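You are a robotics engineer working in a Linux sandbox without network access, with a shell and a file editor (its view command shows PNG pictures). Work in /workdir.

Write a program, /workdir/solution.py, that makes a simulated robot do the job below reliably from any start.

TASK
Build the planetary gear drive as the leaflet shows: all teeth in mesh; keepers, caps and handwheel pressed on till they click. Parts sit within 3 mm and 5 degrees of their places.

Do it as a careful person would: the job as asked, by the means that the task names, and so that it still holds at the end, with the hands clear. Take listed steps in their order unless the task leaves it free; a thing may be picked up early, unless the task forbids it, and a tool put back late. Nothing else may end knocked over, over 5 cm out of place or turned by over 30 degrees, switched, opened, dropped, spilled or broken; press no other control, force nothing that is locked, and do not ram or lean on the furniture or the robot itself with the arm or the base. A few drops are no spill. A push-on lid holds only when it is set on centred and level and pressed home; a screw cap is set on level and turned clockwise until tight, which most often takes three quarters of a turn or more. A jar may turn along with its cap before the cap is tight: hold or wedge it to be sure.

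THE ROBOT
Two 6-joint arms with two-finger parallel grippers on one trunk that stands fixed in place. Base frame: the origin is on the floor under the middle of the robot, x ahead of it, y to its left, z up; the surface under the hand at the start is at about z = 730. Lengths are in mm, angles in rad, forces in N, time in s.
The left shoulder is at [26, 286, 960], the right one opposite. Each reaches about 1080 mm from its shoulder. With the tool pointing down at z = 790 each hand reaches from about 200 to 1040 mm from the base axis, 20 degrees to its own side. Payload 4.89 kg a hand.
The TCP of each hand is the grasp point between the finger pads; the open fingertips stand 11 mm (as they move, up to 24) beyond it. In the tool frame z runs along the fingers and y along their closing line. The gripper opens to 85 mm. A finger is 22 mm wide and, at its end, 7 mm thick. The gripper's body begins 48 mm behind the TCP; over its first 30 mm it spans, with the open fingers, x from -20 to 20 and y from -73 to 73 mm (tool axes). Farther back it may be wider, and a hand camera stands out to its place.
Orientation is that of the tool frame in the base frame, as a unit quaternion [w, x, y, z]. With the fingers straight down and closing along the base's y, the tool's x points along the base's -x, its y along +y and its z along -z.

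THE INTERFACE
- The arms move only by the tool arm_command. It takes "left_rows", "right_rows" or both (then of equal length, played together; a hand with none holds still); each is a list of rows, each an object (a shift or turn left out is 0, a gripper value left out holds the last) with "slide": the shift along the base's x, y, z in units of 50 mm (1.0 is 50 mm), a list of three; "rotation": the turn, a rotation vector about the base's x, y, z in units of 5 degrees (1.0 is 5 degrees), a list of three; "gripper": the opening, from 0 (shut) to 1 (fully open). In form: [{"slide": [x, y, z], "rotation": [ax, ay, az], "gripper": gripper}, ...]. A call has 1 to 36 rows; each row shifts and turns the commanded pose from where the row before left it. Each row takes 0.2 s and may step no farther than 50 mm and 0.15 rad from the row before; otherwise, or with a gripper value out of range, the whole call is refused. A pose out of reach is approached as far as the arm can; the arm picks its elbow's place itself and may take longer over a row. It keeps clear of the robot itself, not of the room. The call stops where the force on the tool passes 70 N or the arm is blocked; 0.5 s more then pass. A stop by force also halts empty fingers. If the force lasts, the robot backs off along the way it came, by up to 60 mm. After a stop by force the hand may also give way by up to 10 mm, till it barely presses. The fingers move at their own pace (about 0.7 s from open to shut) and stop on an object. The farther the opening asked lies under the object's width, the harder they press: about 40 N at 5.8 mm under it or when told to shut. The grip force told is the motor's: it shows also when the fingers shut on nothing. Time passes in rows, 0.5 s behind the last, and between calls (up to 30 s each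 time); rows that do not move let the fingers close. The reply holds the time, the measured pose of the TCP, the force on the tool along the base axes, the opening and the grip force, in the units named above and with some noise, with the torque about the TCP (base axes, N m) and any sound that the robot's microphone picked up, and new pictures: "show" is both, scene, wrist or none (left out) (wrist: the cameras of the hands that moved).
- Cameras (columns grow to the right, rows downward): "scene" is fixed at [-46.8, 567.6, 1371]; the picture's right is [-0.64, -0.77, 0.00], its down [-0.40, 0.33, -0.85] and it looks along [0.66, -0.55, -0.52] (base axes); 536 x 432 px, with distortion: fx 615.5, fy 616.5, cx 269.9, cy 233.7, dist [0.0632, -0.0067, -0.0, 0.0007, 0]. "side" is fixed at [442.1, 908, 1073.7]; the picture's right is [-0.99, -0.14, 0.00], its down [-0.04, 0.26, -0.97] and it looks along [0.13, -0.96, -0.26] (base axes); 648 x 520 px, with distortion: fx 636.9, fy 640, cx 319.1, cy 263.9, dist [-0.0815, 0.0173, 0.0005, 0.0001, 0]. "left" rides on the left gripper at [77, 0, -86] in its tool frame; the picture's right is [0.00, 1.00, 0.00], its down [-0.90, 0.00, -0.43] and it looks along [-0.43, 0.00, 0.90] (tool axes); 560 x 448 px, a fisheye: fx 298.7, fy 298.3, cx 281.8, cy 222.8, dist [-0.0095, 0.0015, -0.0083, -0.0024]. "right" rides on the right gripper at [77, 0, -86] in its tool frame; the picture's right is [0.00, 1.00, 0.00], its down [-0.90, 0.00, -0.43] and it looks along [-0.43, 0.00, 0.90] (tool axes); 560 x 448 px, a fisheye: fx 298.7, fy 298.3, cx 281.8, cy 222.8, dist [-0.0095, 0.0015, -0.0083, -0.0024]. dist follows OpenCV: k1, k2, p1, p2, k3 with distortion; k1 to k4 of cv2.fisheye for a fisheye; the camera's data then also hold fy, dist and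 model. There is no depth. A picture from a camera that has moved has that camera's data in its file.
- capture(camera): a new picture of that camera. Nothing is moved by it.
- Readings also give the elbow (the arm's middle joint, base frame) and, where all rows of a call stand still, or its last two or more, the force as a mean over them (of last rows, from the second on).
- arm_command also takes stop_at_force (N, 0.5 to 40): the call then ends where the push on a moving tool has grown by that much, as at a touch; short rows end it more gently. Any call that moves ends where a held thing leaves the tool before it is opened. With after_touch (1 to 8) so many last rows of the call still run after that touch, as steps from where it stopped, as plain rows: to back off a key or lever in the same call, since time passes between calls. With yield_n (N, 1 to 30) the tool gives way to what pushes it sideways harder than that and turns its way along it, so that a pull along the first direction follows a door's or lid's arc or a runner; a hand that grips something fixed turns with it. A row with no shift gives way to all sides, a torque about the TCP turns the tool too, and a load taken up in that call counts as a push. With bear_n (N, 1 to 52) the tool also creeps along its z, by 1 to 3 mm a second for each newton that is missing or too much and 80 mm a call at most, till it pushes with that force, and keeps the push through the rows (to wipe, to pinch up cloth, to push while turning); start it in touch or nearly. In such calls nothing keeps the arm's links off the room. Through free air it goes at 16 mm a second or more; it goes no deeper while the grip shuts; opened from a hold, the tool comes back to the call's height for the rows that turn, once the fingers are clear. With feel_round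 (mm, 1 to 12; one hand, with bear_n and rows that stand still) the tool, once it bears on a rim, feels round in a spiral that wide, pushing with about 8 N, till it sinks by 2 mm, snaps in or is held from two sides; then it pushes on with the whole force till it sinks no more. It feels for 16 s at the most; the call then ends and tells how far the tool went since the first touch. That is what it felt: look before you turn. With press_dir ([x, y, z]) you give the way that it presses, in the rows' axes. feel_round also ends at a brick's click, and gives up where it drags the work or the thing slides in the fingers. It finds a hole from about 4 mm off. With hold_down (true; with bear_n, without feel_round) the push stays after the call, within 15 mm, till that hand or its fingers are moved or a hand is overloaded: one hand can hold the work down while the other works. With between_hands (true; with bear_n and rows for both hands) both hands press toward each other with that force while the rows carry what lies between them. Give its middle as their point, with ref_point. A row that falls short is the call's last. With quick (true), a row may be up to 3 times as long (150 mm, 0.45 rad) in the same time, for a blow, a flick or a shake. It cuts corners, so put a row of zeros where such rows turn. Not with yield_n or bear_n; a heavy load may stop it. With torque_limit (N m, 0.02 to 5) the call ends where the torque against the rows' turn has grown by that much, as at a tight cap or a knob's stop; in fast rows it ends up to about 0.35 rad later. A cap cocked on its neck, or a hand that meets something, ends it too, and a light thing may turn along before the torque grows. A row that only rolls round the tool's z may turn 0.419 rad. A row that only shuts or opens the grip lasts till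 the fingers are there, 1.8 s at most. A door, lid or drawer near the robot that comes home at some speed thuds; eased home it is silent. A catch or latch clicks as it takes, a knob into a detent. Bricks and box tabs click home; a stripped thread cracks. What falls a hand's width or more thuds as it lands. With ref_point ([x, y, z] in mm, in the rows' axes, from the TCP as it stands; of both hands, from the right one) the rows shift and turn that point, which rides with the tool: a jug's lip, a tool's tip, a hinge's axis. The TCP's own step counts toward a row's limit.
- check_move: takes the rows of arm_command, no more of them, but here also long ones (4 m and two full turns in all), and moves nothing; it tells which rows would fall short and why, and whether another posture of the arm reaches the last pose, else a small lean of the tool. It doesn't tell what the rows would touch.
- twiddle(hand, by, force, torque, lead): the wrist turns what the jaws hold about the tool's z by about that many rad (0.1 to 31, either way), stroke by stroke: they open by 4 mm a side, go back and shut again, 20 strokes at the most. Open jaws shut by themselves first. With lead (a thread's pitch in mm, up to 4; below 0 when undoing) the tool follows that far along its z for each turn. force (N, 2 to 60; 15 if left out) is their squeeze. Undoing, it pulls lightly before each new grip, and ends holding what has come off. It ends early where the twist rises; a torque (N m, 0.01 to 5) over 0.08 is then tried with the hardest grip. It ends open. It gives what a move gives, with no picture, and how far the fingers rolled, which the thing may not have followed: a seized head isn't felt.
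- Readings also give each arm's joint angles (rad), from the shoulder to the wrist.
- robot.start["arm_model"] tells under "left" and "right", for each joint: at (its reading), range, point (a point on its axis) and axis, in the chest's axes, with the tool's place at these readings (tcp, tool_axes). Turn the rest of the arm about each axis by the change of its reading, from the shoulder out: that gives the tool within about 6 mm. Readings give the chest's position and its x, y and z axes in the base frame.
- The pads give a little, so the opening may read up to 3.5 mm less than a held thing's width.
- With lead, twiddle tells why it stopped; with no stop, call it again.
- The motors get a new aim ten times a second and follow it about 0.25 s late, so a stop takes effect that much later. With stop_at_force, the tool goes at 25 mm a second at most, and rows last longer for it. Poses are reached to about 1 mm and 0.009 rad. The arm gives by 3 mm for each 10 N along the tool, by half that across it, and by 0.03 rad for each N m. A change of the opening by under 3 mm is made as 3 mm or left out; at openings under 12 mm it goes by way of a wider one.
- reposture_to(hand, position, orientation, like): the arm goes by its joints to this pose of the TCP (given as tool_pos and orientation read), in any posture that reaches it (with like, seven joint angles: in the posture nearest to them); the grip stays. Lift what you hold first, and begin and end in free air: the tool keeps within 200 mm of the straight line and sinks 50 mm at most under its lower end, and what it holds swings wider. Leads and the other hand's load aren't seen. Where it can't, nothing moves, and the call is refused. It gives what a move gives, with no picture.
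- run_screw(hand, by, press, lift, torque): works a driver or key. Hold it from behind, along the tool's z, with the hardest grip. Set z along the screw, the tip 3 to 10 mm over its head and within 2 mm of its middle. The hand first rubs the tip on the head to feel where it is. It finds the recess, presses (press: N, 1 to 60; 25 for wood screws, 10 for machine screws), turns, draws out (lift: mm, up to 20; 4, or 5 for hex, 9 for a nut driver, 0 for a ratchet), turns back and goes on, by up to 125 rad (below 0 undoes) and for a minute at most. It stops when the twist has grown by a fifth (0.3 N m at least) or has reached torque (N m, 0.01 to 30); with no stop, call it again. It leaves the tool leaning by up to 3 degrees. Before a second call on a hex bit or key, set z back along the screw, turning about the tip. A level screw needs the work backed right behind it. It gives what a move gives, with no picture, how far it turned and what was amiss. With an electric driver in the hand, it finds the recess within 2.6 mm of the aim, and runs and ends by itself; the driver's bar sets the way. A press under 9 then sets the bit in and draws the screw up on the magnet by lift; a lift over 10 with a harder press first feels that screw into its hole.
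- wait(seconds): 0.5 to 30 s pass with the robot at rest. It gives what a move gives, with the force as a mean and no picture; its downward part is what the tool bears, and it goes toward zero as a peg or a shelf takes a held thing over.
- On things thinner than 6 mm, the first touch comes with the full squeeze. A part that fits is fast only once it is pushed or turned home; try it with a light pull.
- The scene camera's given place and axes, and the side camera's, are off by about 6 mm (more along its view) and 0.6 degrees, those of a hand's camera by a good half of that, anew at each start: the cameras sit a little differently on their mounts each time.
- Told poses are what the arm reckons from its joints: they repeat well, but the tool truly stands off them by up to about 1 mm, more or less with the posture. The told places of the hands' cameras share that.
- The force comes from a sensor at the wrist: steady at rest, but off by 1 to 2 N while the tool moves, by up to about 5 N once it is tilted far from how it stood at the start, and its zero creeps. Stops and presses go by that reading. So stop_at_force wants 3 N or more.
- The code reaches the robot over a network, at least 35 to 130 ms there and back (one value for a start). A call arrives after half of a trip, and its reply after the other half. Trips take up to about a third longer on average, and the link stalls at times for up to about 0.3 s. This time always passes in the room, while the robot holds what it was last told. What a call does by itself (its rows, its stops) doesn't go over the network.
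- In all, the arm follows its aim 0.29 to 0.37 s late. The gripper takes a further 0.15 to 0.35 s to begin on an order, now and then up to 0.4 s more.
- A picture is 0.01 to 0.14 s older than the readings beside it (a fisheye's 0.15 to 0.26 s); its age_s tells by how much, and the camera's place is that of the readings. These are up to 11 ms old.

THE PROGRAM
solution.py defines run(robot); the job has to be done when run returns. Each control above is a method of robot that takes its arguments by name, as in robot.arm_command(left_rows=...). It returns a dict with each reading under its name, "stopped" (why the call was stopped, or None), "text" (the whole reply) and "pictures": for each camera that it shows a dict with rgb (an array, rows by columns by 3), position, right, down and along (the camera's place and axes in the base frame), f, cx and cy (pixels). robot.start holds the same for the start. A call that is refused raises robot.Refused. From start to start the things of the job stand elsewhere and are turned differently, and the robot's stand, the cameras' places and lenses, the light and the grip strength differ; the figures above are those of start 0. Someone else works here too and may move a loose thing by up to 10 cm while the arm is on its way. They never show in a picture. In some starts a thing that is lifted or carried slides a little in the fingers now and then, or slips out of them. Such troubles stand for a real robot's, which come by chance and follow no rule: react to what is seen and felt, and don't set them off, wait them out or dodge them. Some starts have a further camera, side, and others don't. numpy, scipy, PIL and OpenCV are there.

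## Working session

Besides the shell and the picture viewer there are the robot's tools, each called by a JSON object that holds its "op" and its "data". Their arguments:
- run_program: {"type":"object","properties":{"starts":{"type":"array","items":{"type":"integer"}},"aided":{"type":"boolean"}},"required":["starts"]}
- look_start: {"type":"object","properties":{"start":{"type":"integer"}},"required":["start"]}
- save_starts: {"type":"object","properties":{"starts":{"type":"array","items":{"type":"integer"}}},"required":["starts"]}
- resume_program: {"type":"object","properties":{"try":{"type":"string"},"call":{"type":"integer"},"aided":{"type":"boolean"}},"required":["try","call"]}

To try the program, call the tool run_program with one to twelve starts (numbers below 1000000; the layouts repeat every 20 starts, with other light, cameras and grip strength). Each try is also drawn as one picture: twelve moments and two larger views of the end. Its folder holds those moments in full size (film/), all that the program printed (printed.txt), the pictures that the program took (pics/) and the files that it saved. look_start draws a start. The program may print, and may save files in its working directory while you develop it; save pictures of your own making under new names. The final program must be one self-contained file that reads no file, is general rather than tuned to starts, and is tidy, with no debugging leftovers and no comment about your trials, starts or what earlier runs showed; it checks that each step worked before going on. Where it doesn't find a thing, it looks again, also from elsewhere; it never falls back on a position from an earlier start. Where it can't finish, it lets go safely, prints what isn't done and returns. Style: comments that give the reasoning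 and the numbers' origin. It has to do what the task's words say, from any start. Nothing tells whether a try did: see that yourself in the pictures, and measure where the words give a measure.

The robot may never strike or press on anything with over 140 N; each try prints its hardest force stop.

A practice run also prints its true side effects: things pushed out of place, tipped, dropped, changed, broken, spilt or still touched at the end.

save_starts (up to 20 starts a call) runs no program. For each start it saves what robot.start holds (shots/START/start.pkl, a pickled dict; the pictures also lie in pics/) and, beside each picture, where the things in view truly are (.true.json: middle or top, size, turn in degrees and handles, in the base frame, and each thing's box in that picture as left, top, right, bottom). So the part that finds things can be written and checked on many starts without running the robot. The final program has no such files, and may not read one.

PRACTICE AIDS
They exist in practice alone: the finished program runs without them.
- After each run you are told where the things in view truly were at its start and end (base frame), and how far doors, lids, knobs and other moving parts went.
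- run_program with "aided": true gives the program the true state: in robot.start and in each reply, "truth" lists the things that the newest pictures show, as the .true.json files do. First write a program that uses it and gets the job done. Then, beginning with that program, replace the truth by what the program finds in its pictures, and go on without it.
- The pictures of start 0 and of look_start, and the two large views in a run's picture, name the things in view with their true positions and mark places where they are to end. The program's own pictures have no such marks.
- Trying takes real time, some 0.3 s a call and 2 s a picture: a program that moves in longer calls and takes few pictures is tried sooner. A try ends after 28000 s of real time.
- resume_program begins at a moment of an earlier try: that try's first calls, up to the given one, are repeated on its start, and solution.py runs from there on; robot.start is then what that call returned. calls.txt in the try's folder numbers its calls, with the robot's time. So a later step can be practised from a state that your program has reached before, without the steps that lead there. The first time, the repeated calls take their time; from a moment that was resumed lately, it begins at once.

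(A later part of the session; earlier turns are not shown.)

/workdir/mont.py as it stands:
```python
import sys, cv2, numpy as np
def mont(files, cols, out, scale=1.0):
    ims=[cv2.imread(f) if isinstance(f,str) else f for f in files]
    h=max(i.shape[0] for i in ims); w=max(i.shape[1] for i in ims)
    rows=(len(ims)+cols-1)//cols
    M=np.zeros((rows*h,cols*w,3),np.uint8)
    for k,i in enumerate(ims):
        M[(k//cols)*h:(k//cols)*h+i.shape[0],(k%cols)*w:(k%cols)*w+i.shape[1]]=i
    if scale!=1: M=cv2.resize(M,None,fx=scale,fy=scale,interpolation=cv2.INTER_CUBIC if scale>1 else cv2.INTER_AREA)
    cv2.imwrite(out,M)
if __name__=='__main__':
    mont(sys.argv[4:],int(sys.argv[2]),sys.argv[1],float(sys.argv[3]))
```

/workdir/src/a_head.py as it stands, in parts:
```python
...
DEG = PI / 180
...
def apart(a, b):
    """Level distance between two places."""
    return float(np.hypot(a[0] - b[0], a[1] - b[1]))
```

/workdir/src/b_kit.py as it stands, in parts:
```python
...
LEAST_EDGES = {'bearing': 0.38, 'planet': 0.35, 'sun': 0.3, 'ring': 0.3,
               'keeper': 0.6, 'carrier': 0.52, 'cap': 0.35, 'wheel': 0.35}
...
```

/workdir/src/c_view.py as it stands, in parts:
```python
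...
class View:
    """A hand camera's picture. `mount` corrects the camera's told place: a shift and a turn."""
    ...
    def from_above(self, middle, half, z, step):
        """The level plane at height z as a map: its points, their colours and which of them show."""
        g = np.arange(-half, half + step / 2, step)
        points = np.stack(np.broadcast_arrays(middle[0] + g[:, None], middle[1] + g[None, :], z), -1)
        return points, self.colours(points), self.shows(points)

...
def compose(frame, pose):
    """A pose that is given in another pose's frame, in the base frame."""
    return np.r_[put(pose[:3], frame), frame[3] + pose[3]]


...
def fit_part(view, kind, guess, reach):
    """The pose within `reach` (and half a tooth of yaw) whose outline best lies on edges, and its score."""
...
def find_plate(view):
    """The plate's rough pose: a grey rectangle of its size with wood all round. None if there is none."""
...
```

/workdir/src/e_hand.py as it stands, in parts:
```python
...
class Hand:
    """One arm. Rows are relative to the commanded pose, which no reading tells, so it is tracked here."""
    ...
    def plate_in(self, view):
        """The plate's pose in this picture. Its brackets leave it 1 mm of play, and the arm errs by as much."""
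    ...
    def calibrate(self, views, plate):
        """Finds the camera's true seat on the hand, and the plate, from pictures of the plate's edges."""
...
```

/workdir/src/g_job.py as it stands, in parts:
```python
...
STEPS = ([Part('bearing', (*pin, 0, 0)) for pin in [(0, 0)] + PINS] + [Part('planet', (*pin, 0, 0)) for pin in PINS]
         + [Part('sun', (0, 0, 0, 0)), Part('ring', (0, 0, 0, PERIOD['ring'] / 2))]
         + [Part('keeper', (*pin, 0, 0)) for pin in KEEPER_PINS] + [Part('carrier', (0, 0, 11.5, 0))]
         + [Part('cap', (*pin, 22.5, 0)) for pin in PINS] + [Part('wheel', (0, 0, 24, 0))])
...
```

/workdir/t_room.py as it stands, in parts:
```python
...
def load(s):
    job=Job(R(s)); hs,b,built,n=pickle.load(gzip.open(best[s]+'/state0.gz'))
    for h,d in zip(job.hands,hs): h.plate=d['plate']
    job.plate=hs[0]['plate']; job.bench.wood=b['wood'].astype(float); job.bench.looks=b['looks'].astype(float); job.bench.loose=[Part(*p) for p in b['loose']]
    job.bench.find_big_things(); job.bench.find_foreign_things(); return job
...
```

```bash
cd /workdir && grep -n "^class Hand" -A215 solution.py; grep -n "" runs/046_start142/calls.txt | sed -n 335,375p | cut -c1-220
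```

```text
714:class Hand:
715-    """One arm. Rows are relative to the commanded pose, which no reading tells, so it is tracked here."""
716-
717-    def __init__(self, robot, side):
718-        self.robot, self.side = robot, side
719-        self.sign = 1 if side == 'left' else -1
720-        self.shoulder = SHOULDER * [1, self.sign, 1]
721-        self.reply = robot.start
722-        self.lift = 0.0             # told height minus true height over the table, found by touch
723-        self.mount = np.zeros(6)
724-        self.edge_bias = 0.0
725-        self.plate = None           # the plate's pose as this arm reckons it
726-        self.pos, self.axes = self.reading()
727-        self.home = self.pos.copy()
728-        self.yaw, self.lean = float(np.arctan2(-self.axes[0, 1], self.axes[1, 1])), 0.0
729-        self.asked = self.width()
730-        self.load = None            # the held part, its pose in the hand's frame
731-        self.taken_from = None      # the hand's pose where it took that part
732-        self.parked = False
733-        self.clicked = False
734-        self.was_blocked = False
735-
736-    def reading(self):
737-        w, x, y, z = self.reply[self.side + '_orientation']
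738-        pos = np.array(self.reply[self.side + '_tool_pos']) - [0, 0, self.lift]
739-        return pos, Rotation.from_quat([x, y, z, w]).as_matrix()
740-
741-    def width(self):
742-        return float(self.reply[self.side + '_gripper_width'])
743-
744-    def force(self):
745-        return np.array(self.reply[self.side + '_ft_force'], float)
746-
747-    def wrist(self, pos, axes=np.eye(3)):
748-        """The arm's heading, and its three wrist joints from the hand back to the forearm's end."""
749-        first = pos[:3] + WRIST[0] * axes[:, 2]
750-        x, y, _ = first - self.shoulder
751-        way = np.arctan2(y, x) + self.sign * np.arcsin(min(WRIST[2] / np.hypot(x, y), 1))
752-        left = heading(way + PI / 2)
753-        back = np.cross(axes[:, 2], left)
754-        second = first + WRIST[1] * back / np.linalg.norm(back)
755-        return way, np.array([first, second, second + WRIST[2] * self.sign * left])
756-
757-    def stretch(self, pos, axes=np.eye(3)):
758-        """How far the arm has to reach out for this pose, as a share of what it can."""
759-        return float(np.linalg.norm(self.wrist(pos, axes)[1][2] - self.shoulder) / REACH)
760-
761-    def hull(self, pos, yaw, opening, lean=0.0):
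762-        """Points on the outside of the fingers, the gripper's body, the camera, the load and the wrist."""
763-        corners = np.array([[11, opening / 2 + 7, -tip_reach(opening)], [14, opening / 2 + 25, 15], [20, 73, 48]])
764-        points = [corners * [a, b, 1] for a in (1, -1) for b in (1, -1)]
765-        points += [arc(45, 85, 8)[:, :3], arc(60, 140, 8)[:, :3], arc(30, 65, 8, (-CAMERA_AT[0], 0))[:, :3]]
766-        if self.load:
767-            points.append(self.load.outline()[::8] - [0, 0, 8])
768-        axes = hand_axes(yaw, lean)
769-        housings = self.wrist(pos, axes)[1][:, None] + HOUSING * np.vstack([np.eye(3), -np.eye(3)])
770-        return np.vstack([np.vstack(points) @ axes.T + pos, *housings])
771-
772-    def send(self, rows, **options):
773-        try:
774-            self.reply = self.robot.arm_command(**{self.side + '_rows': rows}, **options)
775-        except self.robot.Refused as reason:
776-            raise Trouble('a move was refused: %s' % reason)
777-        self.clicked |= any(line.startswith('heard') and ('snap' in line or 'click' in line)
778-                            for line in self.reply['text'].splitlines())
779-
780-    def follow(self, share):
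781-        """Draws the tracked pose toward the reading, which scatters by 0.3 mm about the commanded one."""
782-        pos, axes = self.reading()
783-        self.pos = self.pos + share * (pos - self.pos)
784-        off = Rotation.from_matrix(axes @ self.axes.T).as_rotvec()
785-        self.axes = Rotation.from_rotvec(share * off).as_matrix() @ self.axes
786-        if share == 1:
787-            self.yaw += wrap(np.arctan2(-axes[0, 1], axes[1, 1]) - self.yaw)
788-            self.lean = float(np.arctan2(axes[:, 2] @ heading(self.yaw), -axes[2, 2]))
789-
790-    def move(self, pos=None, yaw=None, lean=None, opening=None, step=40.0, rest=1, **options):
791-        """Goes straight to a pose. Returns False if the call was stopped."""
792-        pos = self.pos if pos is None else np.array(pos, float)
793-        yaw = self.yaw if yaw is None else yaw
794-        lean = self.lean if lean is None else lean
795-        count = int(max(1, np.ceil(np.linalg.norm(pos - self.pos) / step),
796-                        np.ceil(np.hypot(yaw - self.yaw, lean - self.lean) / 0.13)))
797-        rows, axes = [], self.axes
798-        for k in np.arange(1, count + 1) / count:
799-            following = tool_axes(self.yaw + k * (yaw - self.yaw), self.lean + k * (lean - self.lean))
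800-            rotation = Rotation.from_matrix(following @ axes.T).as_rotvec() / (5 * DEG)
801-            rows.append({'slide': ((pos - self.pos) / count / 50).tolist(), 'rotation': rotation.tolist()})
802-            axes = following
803-        if opening is not None:
804-            self.asked = opening
805-            rows[0]['gripper'] = float(np.clip(opening / 85, 0, 1))
806-        rows += [{'slide': [0, 0, 0]}] * rest       # lets the arm, which follows 0.35 s late, come to rest
807-        for first in range(0, len(rows), 36):
808-            self.send(rows[first:first + 36], **options)
809-            if self.reply['stopped']:
810-                break
811-        if self.reply['stopped']:
812-            return False
813-        self.pos, self.axes, self.yaw, self.lean = pos, axes, yaw, lean
814-        return True
815-
816-    def fail(self):
817-        """Lets the arm come to rest after a stop, takes up its pose anew and reports the trouble."""
818-        reason = self.reply['stopped'] or 'it fell short'
819-        self.send([{'slide': [0, 0, 0]}] * 4)
820-        self.follow(1)
821-        if self.was_blocked and 'blocked' in reason:
822-            raise GiveUp('something unseen is in the way of the %s arm' % self.side)
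823-        self.was_blocked |= 'blocked' in reason
824-        raise Trouble('the %s arm: %s' % (self.side, reason))
825-
826-    def go(self, pos=None, **options):
827-        """A move through free air, which has to arrive."""
828-        if not self.move(pos, **options) or np.linalg.norm(self.reading()[0] - self.pos) > 4:
829-            self.fail()
830-        self.follow(0.3)
831-
832-    def sink(self, z, force, step=1.5):
833-        """Goes down to z or to a touch, in short rows since the stop comes 0.3 s late. Returns whether it touched."""
834-        if self.move(self.at_height(z), step=step, stop_at_force=force):
835-            return False
836-        if 'as much as was asked' not in self.reply['stopped']:
837-            self.fail()
838-        # After a touch the commanded pose stays on the line of the rows.
839-        self.pos = self.at_height(self.reading()[0][2])
840-        return True
841-
842-    def bear(self, rows, force, **options):
843-        """Runs rows while pushing down. That leaves the commanded pose deep; a touch brings it back."""
844-        self.send(rows, bear_n=force, **options)
845-        self.follow(1)
846-        self.sink(self.pos[2] - 10, 4)
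847-        self.follow(1)
848-
849-    def at_height(self, z):
850-        return np.r_[self.pos[:2], z]
851-
852-    def grip(self, opening):
853-        """A row that only works the fingers lasts till they are there. Returns the opening reached."""
854-        self.asked = opening
855-        self.send([{'gripper': float(np.clip(opening / 85, 0, 1))}])
856-        if self.reply['stopped']:
857-            self.follow(1)
858-        return self.width()
859-
860-    def view_of(self, picture):
861-        picture = dict(picture, position=np.array(picture['position']) - [0, 0, self.lift])
862-        return View(picture, self.width(), self.mount)
863-
864-    def look(self):
865-        # The picture is up to 0.26 s older than its pose, so the arm has to have stood still that long.
866-        self.send([{'slide': [0, 0, 0]}], show='wrist')
867-        return self.view_of(self.reply['pictures'][self.side])
868-
869-    def plate_in(self, view):
870-        """The plate's pose in this picture. Its brackets leave it 1 mm of play, and the arm errs by as much."""
871-        spread = np.array([0.6, 0.6, 0.3, 0.004])
872-
873-        def errors(change):
874-            return np.r_[0.3 * (edge_errors(view, self.plate + change * spread, edges) + self.edge_bias), 0.15 * change]
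875-
876-        change = np.zeros(4)
877-        for reach in (4, 2):
878-            edges = plate_edges(view, self.plate + change * spread, reach)
879-            change = least_squares(errors, change, bounds=(-3, 3), loss='cauchy', f_scale=0.05 * reach).x
880-        return self.plate + change * spread
881-
882-    def calibrate(self, views, plate):
883-        """Finds the camera's true seat on the hand, and the plate, from pictures of the plate's edges."""
884-        def unpack(x):
885-            for view in views:
886-                view.set_mount(x[:6] * [1, 1, 1, 0.01, 0.01, 0.01])
887-            return np.array([x[6], x[7], plate[2], 0.01 * x[8]])
888-
889-        def errors(x):
890-            pose = unpack(x)
891-            # The last terms hold the mount near its told place and the blur's edge shift near zero.
892-            return np.hstack([edge_errors(v, pose, e) + x[9] for v, e in zip(views, edges)] + [0.05 * x[:6], x[9:]])
893-
894-        x = np.r_[np.zeros(6), plate[:2], 100 * plate[3], 0]
895-        for reach in (20, 10, 5, 3, 2):
896-            pose = unpack(x)
897-            edges = [plate_edges(view, pose, reach) for view in views]
898-            x = least_squares(errors, x, loss='cauchy', f_scale=reach / 6).x
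899-        misfit = np.abs(errors(x))
900-        if len(misfit) < 60 * len(views) or np.median(misfit) > 0.5:
901-            raise Trouble("the plate's edges don't fit the pictures")
902-        self.plate, self.mount, self.edge_bias = unpack(x), x[:6] * [1, 1, 1, 0.01, 0.01, 0.01], x[9]
903-        self.plate = max((self.plate, self.plate + [0, 0, 0, PI]), key=lambda pose: lettering(views, pose))
904-
905-
906-# ---------------------------------------------------------------------------------------------
907-# What is known of the table
908-# ---------------------------------------------------------------------------------------------
909-
910-class Bench:
911-    """The loose parts, and the big things (leaflet, wall, another kit) that the hands must not meet."""
912-    CELL, CELLS = 4.0, 401
913-    STEEP = 1.9                 # the leaflet leans back: it rises by this much for each mm from its foot
914-
915-    def __init__(self):
916-        self.loose = []
917-        self.ends = (-np.inf, np.inf, np.inf)       # the table's right, left and far one; a wall may stand at each
918-        self.wood, self.looks = np.zeros((2, self.CELLS, self.CELLS))
919-        self.rise = np.zeros((self.CELLS, self.CELLS))
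920-        self.near_big, self.foreign = np.zeros((2, self.CELLS, self.CELLS), bool)
921-        g = (np.arange(self.CELLS) - self.CELLS // 2) * self.CELL
922-        self.points = np.stack(np.broadcast_arrays(600 + g[:, None], g[None, :], TABLE), -1)
923-
924-    def cells(self, points):
925-        k = np.round((points[..., :2] - [600, 0]) / self.CELL).astype(int) + self.CELLS // 2
926-        return tuple(np.moveaxis(np.clip(k, 0, self.CELLS - 1), -1, 0))
927-
928-    def take_in(self, ground):
929-        cells = self.cells(ground.points[ground.shown])
335:335 665.7 s arm_command
336:336 666.7 s arm_command
337:337 668.9 s arm_command
338:338 671.4 s arm_command
339:339 672.4 s arm_command
340:340 675.5 s arm_command
341:341 677.2 s arm_command
342:342 680.7 s arm_command
343:343 682.1 s arm_command
344:344 683.6 s arm_command
345:345 684.6 s arm_command
346:346 688.3 s arm_command
347:347 691.6 s arm_command
348:348 692.7 s arm_command
349:349 695.9 s arm_command
350:350 696.9 s arm_command
351:351 698.1 s arm_command
352:352 701.1 s arm_command
353:353 703.2 s arm_command
354:354 704.2 s arm_command
355:355 705.8 s arm_command
356:356 708.4 s arm_command
357:357 709.5 s arm_command
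358:358 711.3 s arm_command
359:359 713.6 s arm_command
360:360 716.5 s arm_command
361:361 718.6 s arm_command
362:362 720.7 s arm_command
363:363 722.1 s arm_command
364:364 723.1 s arm_command
365:365 726.3 s arm_command
366:366 727.3 s arm_command
367:367 730.5 s arm_command
368:368 731.5 s arm_command
369:369 732.7 s arm_command
370:370 735.7 s arm_command
371:371 738.0 s arm_command
372:372 739.0 s arm_command
373:373 740.6 s arm_command
374:374 742.8 s arm_command
375:375 743.8 s arm_command
```

```bash
cd /workdir && ls runs/046_start142/pics/*.png | head -32 | xargs -n1 basename | tr '\n' ' '; cat runs/046_start142/pics/435_right.json; echo; cat dev.py | head -60; cat t_sits.py | head -50
```

```text
000_left.png 000_right.png 000_scene.png 000_side.png 009_left.png 011_left.png 014_left.png 017_left.png 019_left.png 022_left.png 025_left.png 027_left.png 030_left.png 032_left.png 035_left.png 038_left.png 040_left.png 050_right.png 052_right.png 055_right.png 058_right.png 060_right.png 063_right.png 066_right.png 068_right.png 071_right.png 073_right.png 076_right.png 079_right.png 081_right.png 084_right.png 086_right.png {"position": [548.3, -73.7, 897.8], "right": [-0.0092, 0.9999, 0.0083], "down": [0.9026, 0.0047, 0.4305], "along": [0.4304, 0.0115, -0.9025], "f": 298.7, "cx": 281.8, "cy": 222.8, "fy": 298.3, "dist": [-0.0095, 0.0015, -0.0083, -0.0024], "model": "fisheye", "age_s": 0.206}
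import glob,json,pickle,sys,time
for f in sorted(glob.glob('/workdir/src/*.py')): exec(compile(open(f).read(),f,'exec'))
def log(*a): pass
from mont import mont
from cam import load
np.set_printoptions(precision=2,suppress=True,linewidth=220)
def truth(s):
    seen={}
    for f in glob.glob(f'/workdir/shots/{s%20}/pics/*.true.json'):
        for t in json.load(open(f))['things']: seen[(t['name'],tuple(t['centre']))]=t
    N={'ball bearing':'bearing','planet gear':'planet','sun gear':'sun','ring gear':'ring','planet carrier':'carrier','pin cap':'cap','ribbed handwheel':'wheel','ring keeper':'keeper'}
    return [(N[t['name']],np.array(t['centre']),t['yaw']) for t in seen.values()]
def views(run,tag=None):
    out=[]
    with open(f'/workdir/runs/{run}/views.pkl','rb') as f:
        while True:
            try: d=pickle.load(f)
            except EOFError: break
            d['pic']['rgb']=cv2.imdecode(d['pic']['rgb'],1)
            p=dict(d['pic'],position=np.array(d['pic']['position'])-[0,0,d['lift']])
            v=View(p,d['width'],d['mount']); v.info=d
            if tag is None or d['tag']==tag: out.append(v)
    return out
def crop(v,centre,half=45,k=4,parts=(),gamma=0.7):
    uv=v.project(np.array(centre[:3],float)); M=np.array([[k,0,(half-uv[0])*k],[0,k,(half-uv[1])*k]])
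    im=cv2.warpAffine(v.rgb,M,(2*half*k,2*half*k),flags=cv2.INTER_CUBIC); im=(255*(im/255.)**gamma).astype(np.uint8)[:,:,::-1].copy()
    for p,col in zip(parts,((0,255,0),(0,0,255),(255,0,0))):
        o=put(visible_edges(v,p.kind,p.pose)[:,:3],p.pose)
        for q in v.project(o):
            cv2.circle(im,tuple(np.round(M@np.r_[q,1]).astype(int).tolist()),1,col,-1)
    cv2.putText(im,'%d %s'%(v.info['n'],v.info['tag']),(2,14),0,0.5,(255,255,0),1)
    return im
def tips(v,up=8): return v.tcp-[0,0,tip_reach(v.opening)-up]
from dev import *
import re
# scores of the place with the part there ('after') and without it (previous 'after', and 'held')
for s in (1,2,4):
    run=f'011_start{s}'; V=views(run); cal={}
    for v in V:
        if v.info['tag']=='survey' and v.info['side'] not in cal: cal[v.info['side']]=v.info['plate']
    A=[v for v in V if v.info['tag']=='after'][:16]
    for k,(kind,pose) in enumerate(STEPS):
        out=[]
        for v in (A[k],A[k-1] if k else None,A[k-2] if k>1 else None):
            if v is None: continue
            h=Hand.__new__(Hand); h.plate=cal[v.info['side']]; h.edge_bias=0
            goal=compose(h.plate_in(v),np.array(pose,float))
            seen,e=fit_part(v,kind,goal,4,min(8*DEG,PERIOD.get(kind,0)/2) if kind!='wheel' else None)
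            c=Ground(v,h.plate).colour_at(Part(kind,seen))
            out.append('d%.1f a%5.1f e%.2f c%.2f m%.2f'%(apart(seen,goal),np.degrees(seen[3]-goal[3]),e,c,mottle(v,Part(kind,seen))))
        print('%-8s'%kind,' | '.join(out))
```

```bash
cd /workdir && cat > t_ringoff.py <<'E'
from dev import *
import os
def pic(f):
    d=json.load(open(f[:-4]+'.json')); d['rgb']=cv2.imread(f)[:,:,::-1]; return d
def study(run, verbose=False):
    fs=sorted(glob.glob(f'runs/{run}/pics/*.png'),key=lambda f:int(os.path.basename(f).split('_')[0]))
    fs=[f for f in fs if 'left' in f or 'right' in f]
    H={}
    plate=None
    for side in ('left','right'):
        if plate is None: plate=find_plate(View(pic(f'runs/{run}/pics/000_{side}.png'),85))
    if plate is None: return
    for side in ('left','right'):
        c=[f for f in fs if side in f and '000_' not in f][:7]
        h=Hand.__new__(Hand); h.mount=np.zeros(6)
        h.calibrate([View(pic(f),85) for f in c],plate); H[side]=h
    out=[]
    for f in fs[len(fs)*55//100:]:
        h=H['left' if 'left' in f else 'right']
        v=View(pic(f),30,h.mount)
        if apart(v.at,h.plate)>170 or v.at[2]>950: continue
        p=h.plate_in(v)
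        goal=compose(p,STEPS[8].pose)
        seen,e=fit_part(v,'ring',goal,4)
        if e>LEAST_EDGES['ring']:
            out.append(np.r_[(seen-goal)[:2],np.degrees(seen[3]-goal[3])])
            if verbose: print(os.path.basename(f),out[-1],round(e,2))
    return np.array(out)
if __name__=='__main__':
    for run in sys.argv[1:]:
        try:
            o=study(run,len(sys.argv)==2)
            if o is not None and len(o): print(run,len(o),'first',o[0],'last',np.median(o[-4:],0),'|%.2f|'%np.hypot(*np.median(o[-4:],0)[:2]),flush=True)
        except Exception as e: print(run,'x',e)
E
python3 t_ringoff.py 046_start142; nproc
```

```text
046_start142 x 'Hand' object has no attribute 'side'
2
```

```bash
cd /workdir && sed -i 's/h=Hand.__new__(Hand); h.mount=np.zeros(6)/h=Hand.__new__(Hand); h.mount=np.zeros(6); h.side=side; h.lift=0/' t_ringoff.py && python3 t_ringoff.py 046_start142; grep -n "log(" src/e_*.py src/f_*.py | head
```

```text
394_left.png [ 1.29 -0.16 -4.44] 0.36
414_right.png [ 1.49 -0.18 -4.73] 0.31
425_right.png [1.58 4.39 3.35] 0.43
435_right.png [ 2.99  0.18 -3.75] 0.67
440_left.png [ 1.36 -0.26 -3.42] 0.52
447_left.png [ 3.03 -0.19 -3.48] 0.51
457_left.png [ 2.85 -0.36 -3.37] 0.55
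462_right.png [ 2.74  0.38 -3.55] 0.65
466_right.png [ 2.87  0.86 -3.4 ] 0.52
469_right.png [ 2.84 -0.41 -3.46] 0.6
475_right.png [ 2.83 -0.37 -3.32] 0.66
487_right.png [ 2.66 -0.42 -3.51] 0.56
493_right.png [ 2.75 -0.43 -3.56] 0.6
505_right.png [ 2.82 -0.24 -3.51] 0.62
511_right.png [ 3.   -0.26 -3.53] 0.64
522_right.png [ 2.94 -0.43 -3.48] 0.62
529_right.png [ 2.92 -0.44 -3.56] 0.62
046_start142 17 first [ 1.29 -0.16 -4.44] last [ 2.93 -0.35 -3.52] |2.95|
src/e_hand.py:218:        log('cal', self.side, x.round(2), len(misfit), np.median(misfit).round(2), self.lift)  #DEV
```

```bash
cd /workdir && (timeout 560 python3 t_ringoff.py $(ls runs | grep -E '^046_') > /tmp/r1.txt 2>&1 &  timeout 560 python3 t_ringoff.py $(ls runs | grep -E '^04[12]_') > /tmp/r2.txt 2>&1; wait); cat /tmp/r1.txt /tmp/r2.txt
```

```text
046_start140 15 first [-0.67  0.36  0.2 ] last [-0.48  0.33 -0.13] |0.59|
046_start141 16 first [0.8  0.08 0.26] last [ 0.87 -0.23  0.27] |0.90|
046_start142 17 first [ 1.29 -0.16 -4.44] last [ 2.93 -0.35 -3.52] |2.95|
046_start143 16 first [ 0.26 -0.75  0.29] last [ 0.58 -0.8   0.76] |0.99|
046_start144 17 first [ 0.58 -0.74  0.25] last [ 1.17 -0.5   0.64] |1.27|
046_start145 17 first [0.74 0.05 0.24] last [ 0.82 -0.17  0.28] |0.84|
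046_start146 21 first [-0.1  -0.22 -0.25] last [ 0.25  0.   -0.41] |0.25|
046_start147 17 first [ 0.34  0.54 -0.12] last [ 0.67  0.6  -0.46] |0.90|
046_start148 18 first [ 0.44 -0.54  0.34] last [ 0.49 -0.77  0.36] |0.91|
046_start149 15 first [0.88 0.47 0.36] last [1.14 0.52 0.02] |1.25|
041_start60 18 first [0.84 0.1  0.3 ] last [ 0.77 -0.21  0.45] |0.80|
041_start61 17 first [ 0.95 -0.14 -0.07] last [ 0.91 -0.42 -0.02] |1.00|
041_start62 19 first [ 1.03 -0.05  0.41] last [ 1.45 -0.1   0.09] |1.45|
041_start63 16 first [0.64 0.26 0.  ] last [ 1.02  0.3  -0.31] |1.07|
041_start64 22 first [ 0.34  0.21 -0.11] last [ 0.74  0.45 -0.35] |0.86|
041_start65 17 first [ 0.6  -0.36  0.27] last [ 0.72 -0.49  0.24] |0.87|
041_start66 21 first [ 0.57 -0.1   0.13] last [ 0.94 -0.16 -0.14] |0.96|
041_start67 16 first [0.72 0.05 0.2 ] last [ 0.65 -0.1   0.27] |0.66|
041_start68 17 first [0.19 0.1  0.04] last [ 0.27  0.26 -0.23] |0.38|
041_start69 15 first [ 0.38 -0.22 -0.14] last [ 0.7  -0.25 -0.36] |0.74|
042_start70 17 first [ 0.13 -0.18  0.08] last [ 0.08 -0.3   0.14] |0.31|
042_start71 16 first [1.49 0.33 0.24] last [ 0.2   0.22 -0.68] |0.29|
042_start72 19 first [0.53 0.26 0.33] last [0.24 0.   0.46] |0.24|
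042_start73 19 first [0.99 0.33 0.16] last [-0.59  0.75 -0.08] |0.95|
042_start74 17 first [0.33 0.52 0.04] last [ 0.79  0.48 -0.21] |0.92|
042_start75 20 first [0.55 0.55 0.04] last [ 0.73  0.54 -0.2 ] |0.91|
042_start76 20 first [0.95 0.26 0.16] last [-0.46  0.57 -0.25] |0.73|
042_start77 17 first [ 0.67 -0.13  0.2 ] last [ 0.78 -0.36  0.22] |0.86|
042_start78 15 first [ 0.29 -0.37  0.  ] last [ 0.54 -0.35 -0.29] |0.64|
042_start79 20 first [0.   0.22 0.17] last [ 0.35  0.33 -0.04] |0.48|
```

```bash
cd /workdir && ls runs/046_start142/pics/*.png | xargs -n1 basename | awk -F_ '$1>=355 && $1<=436' | tr '\n' ' '; python3 - <<'E'
from PIL import Image, ImageDraw
import glob,os
fs=[f for f in sorted(glob.glob('/workdir/runs/046_start142/pics/*.png')) if 372<=int(os.path.basename(f)[:3])<=414][:12]
W,H=480,384
im=Image.new('RGB',(W*4,H*3))
for i,f in enumerate(fs):
    t=Image.open(f).resize((W,H)); ImageDraw.Draw(t).text((4,4),f.split('/')[-1],fill=(255,255,0))
    im.paste(t,((i%4)*W,(i//4)*H))
im.save('/workdir/v/a.png')
E
```

```text
355_left.png 357_left.png 359_left.png 363_left.png 366_left.png 376_left.png 378_left.png 380_left.png 384_left.png 387_left.png 394_left.png 397_right.png 399_right.png 403_right.png 406_right.png 414_right.png 416_right.png 418_right.png 422_right.png 425_right.png 435_right.png 
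```

View /workdir/v/a.png

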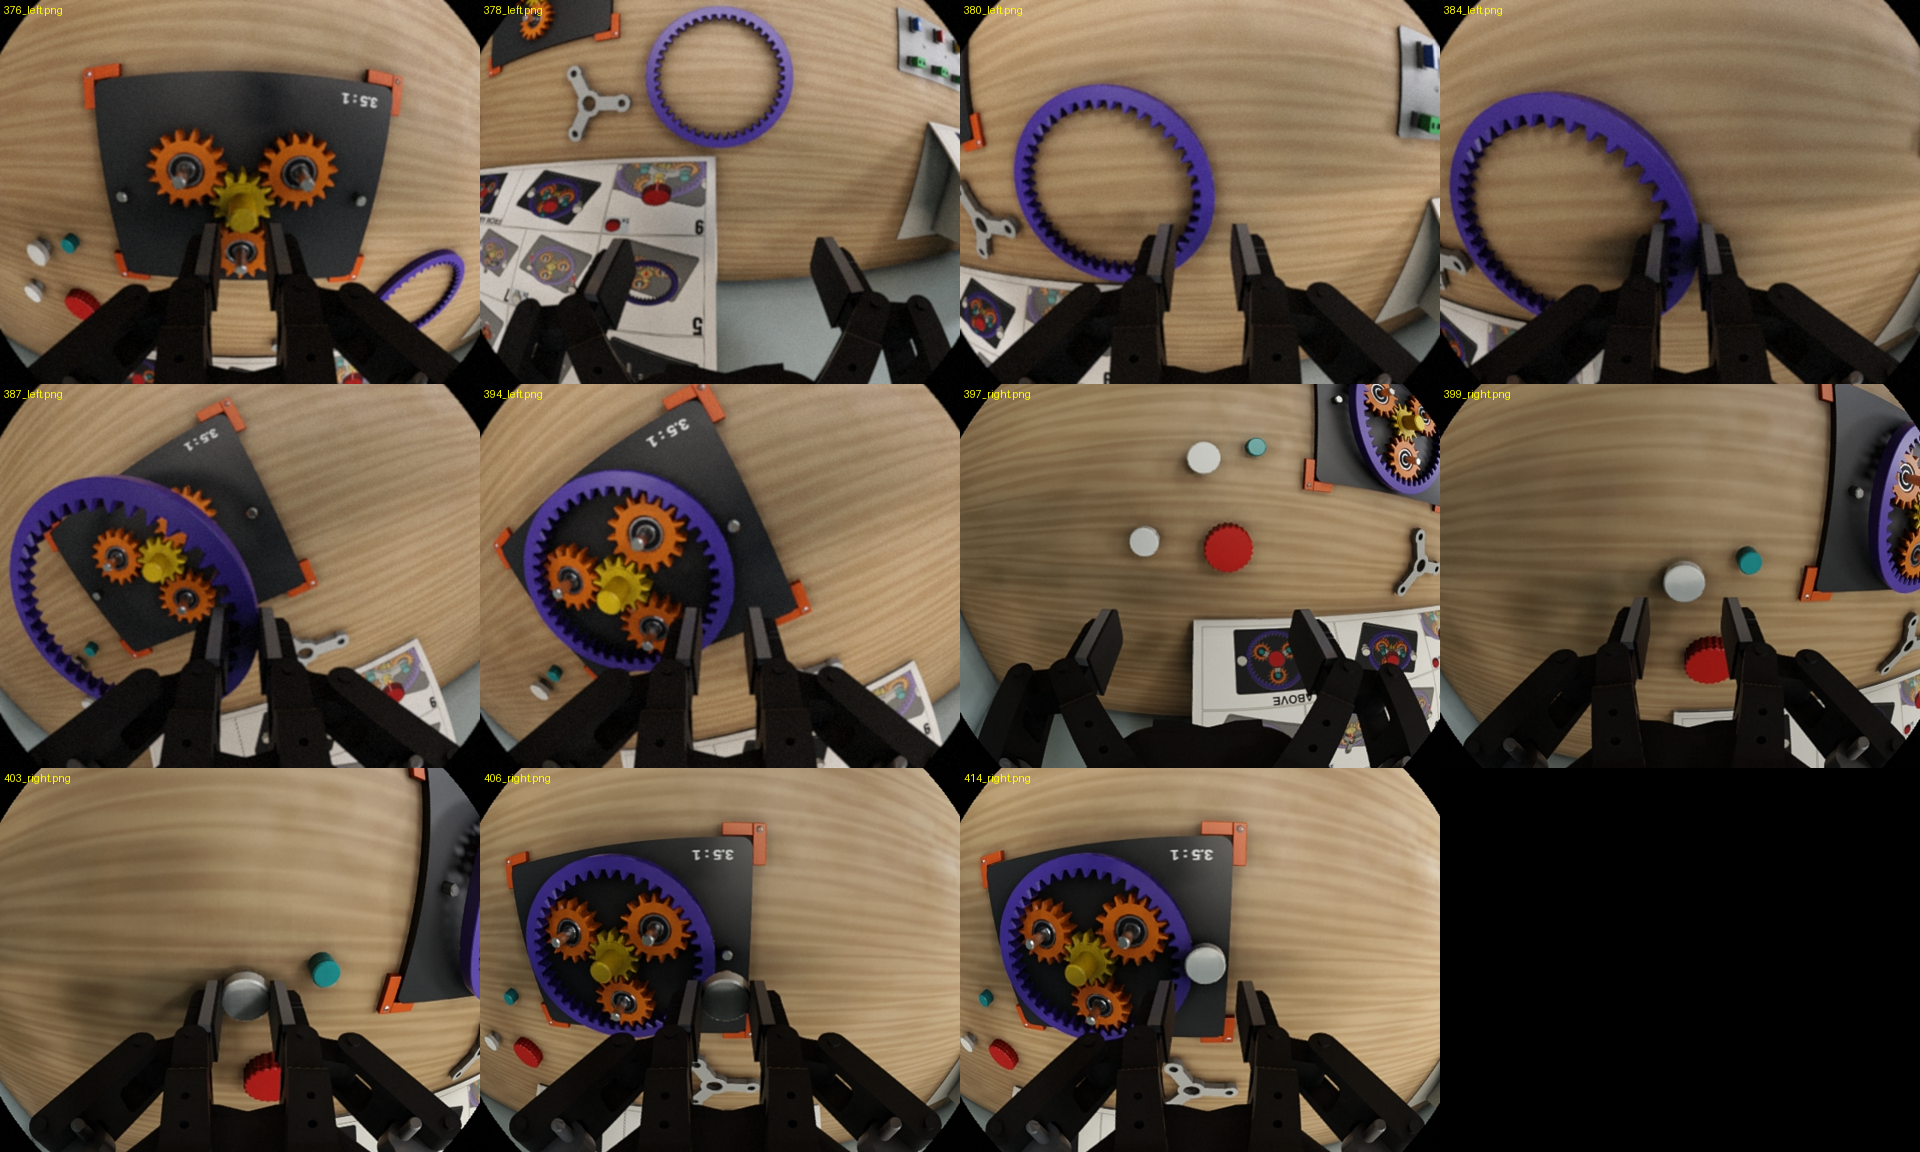

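```bash
cd /workdir && cat > /tmp/z.py <<'E'
import sys; sys.path.insert(0,'/workdir')
from t_ringoff import *
run='046_start142'
fs=sorted(glob.glob(f'runs/{run}/pics/*.png'))
plate=find_plate(View(pic(f'runs/{run}/pics/000_left.png'),85))
H={}
for side in ('left','right'):
    c=[f for f in fs if side in f and '000_' not in f][:7]
    h=Hand.__new__(Hand); h.mount=np.zeros(6); h.side=side; h.lift=0
    h.calibrate([View(pic(f),85) for f in c],plate); H[side]=h
ims=[]
for n,side,w in ((376,'left',22),(387,'left',15),(394,'left',21),(406,'right',26),(414,'right',32),(425,'right',26),(435,'right',32)):
    h=H[side]; v=View(pic(f'runs/{run}/pics/{n}_{side}.png'),w,h.mount); p=h.plate_in(v)
    txt=''
    for st in STEPS[4:9]:
        goal=compose(p,st.pose)
        if st.kind=='ring':
            best=max((fit_part(v,'ring',goal+[0,0,0,d*DEG],4) for d in (-4,0,4)),key=lambda r:r[1])
            seen,e=best
        else: seen,e=fit_part(v,st.kind,goal,4)
        txt+=' | %s %.1f %.1f %.1f e%.2f'%(st.kind,*(seen-goal)[:2],np.degrees(seen[3]-goal[3]),e)
    print(n,txt)
    if n!=387:
        pts,col,sh=v.from_above(p[:2],95,p[2]+12,0.3)
        im=(255*(col/255)**0.7).astype(np.uint8)[::-1,::-1,::-1].copy(); cv2.putText(im,str(n),(5,20),0,0.7,(0,255,255),2); ims.append(im)
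cv2.imwrite('v/a.png',np.vstack([np.hstack(ims[:3]),np.hstack(ims[3:6])]))
E
python3 /tmp/z.py
```

```text
376  | planet 1.4 0.5 -0.7 e0.44 | planet 0.1 0.1 0.9 e0.57 | planet 0.1 0.2 -2.9 e0.57 | sun 0.4 0.4 1.4 e0.40 | ring -5.2 -5.0 4.3 e0.12
387  | planet 0.6 0.1 -0.5 e0.51 | planet -0.2 -0.6 1.0 e0.23 | planet -0.3 0.0 -2.9 e0.51 | sun 0.1 0.1 1.2 e0.51 | ring -4.8 3.9 -5.2 e0.09
394  | planet 0.0 0.0 0.0 e0.00 | planet -0.5 -0.8 6.8 e0.61 | planet -0.7 -0.2 -1.6 e0.49 | sun 0.2 -0.3 -3.2 e0.51 | ring 1.2 -0.2 -4.5 e0.37
406  | planet 0.0 0.0 0.0 e0.00 | planet -0.1 -0.6 7.2 e0.58 | planet -0.3 -0.3 -1.3 e0.49 | sun 0.4 -0.2 -3.4 e0.40 | ring 2.0 0.1 -4.6 e0.29
414  | planet 0.0 0.0 0.0 e0.00 | planet -0.1 -0.6 7.3 e0.58 | planet -0.2 -0.3 -1.4 e0.50 | sun 0.3 -0.1 -3.3 e0.42 | ring 1.5 -0.1 -4.7 e0.31
425  | planet 0.0 0.0 0.0 e0.00 | planet -0.3 0.1 7.1 e0.65 | planet -0.3 0.6 -1.4 e0.58 | sun 0.3 0.1 -3.3 e0.59 | ring 1.7 4.7 3.8 e0.44
435  | planet 0.0 0.0 0.0 e0.00 | planet 0.2 -0.1 7.1 e0.67 | planet -0.2 1.0 -2.0 e0.68 | sun 0.6 -0.2 -3.2 e0.61 | ring 3.0 0.2 4.8 e0.66
```

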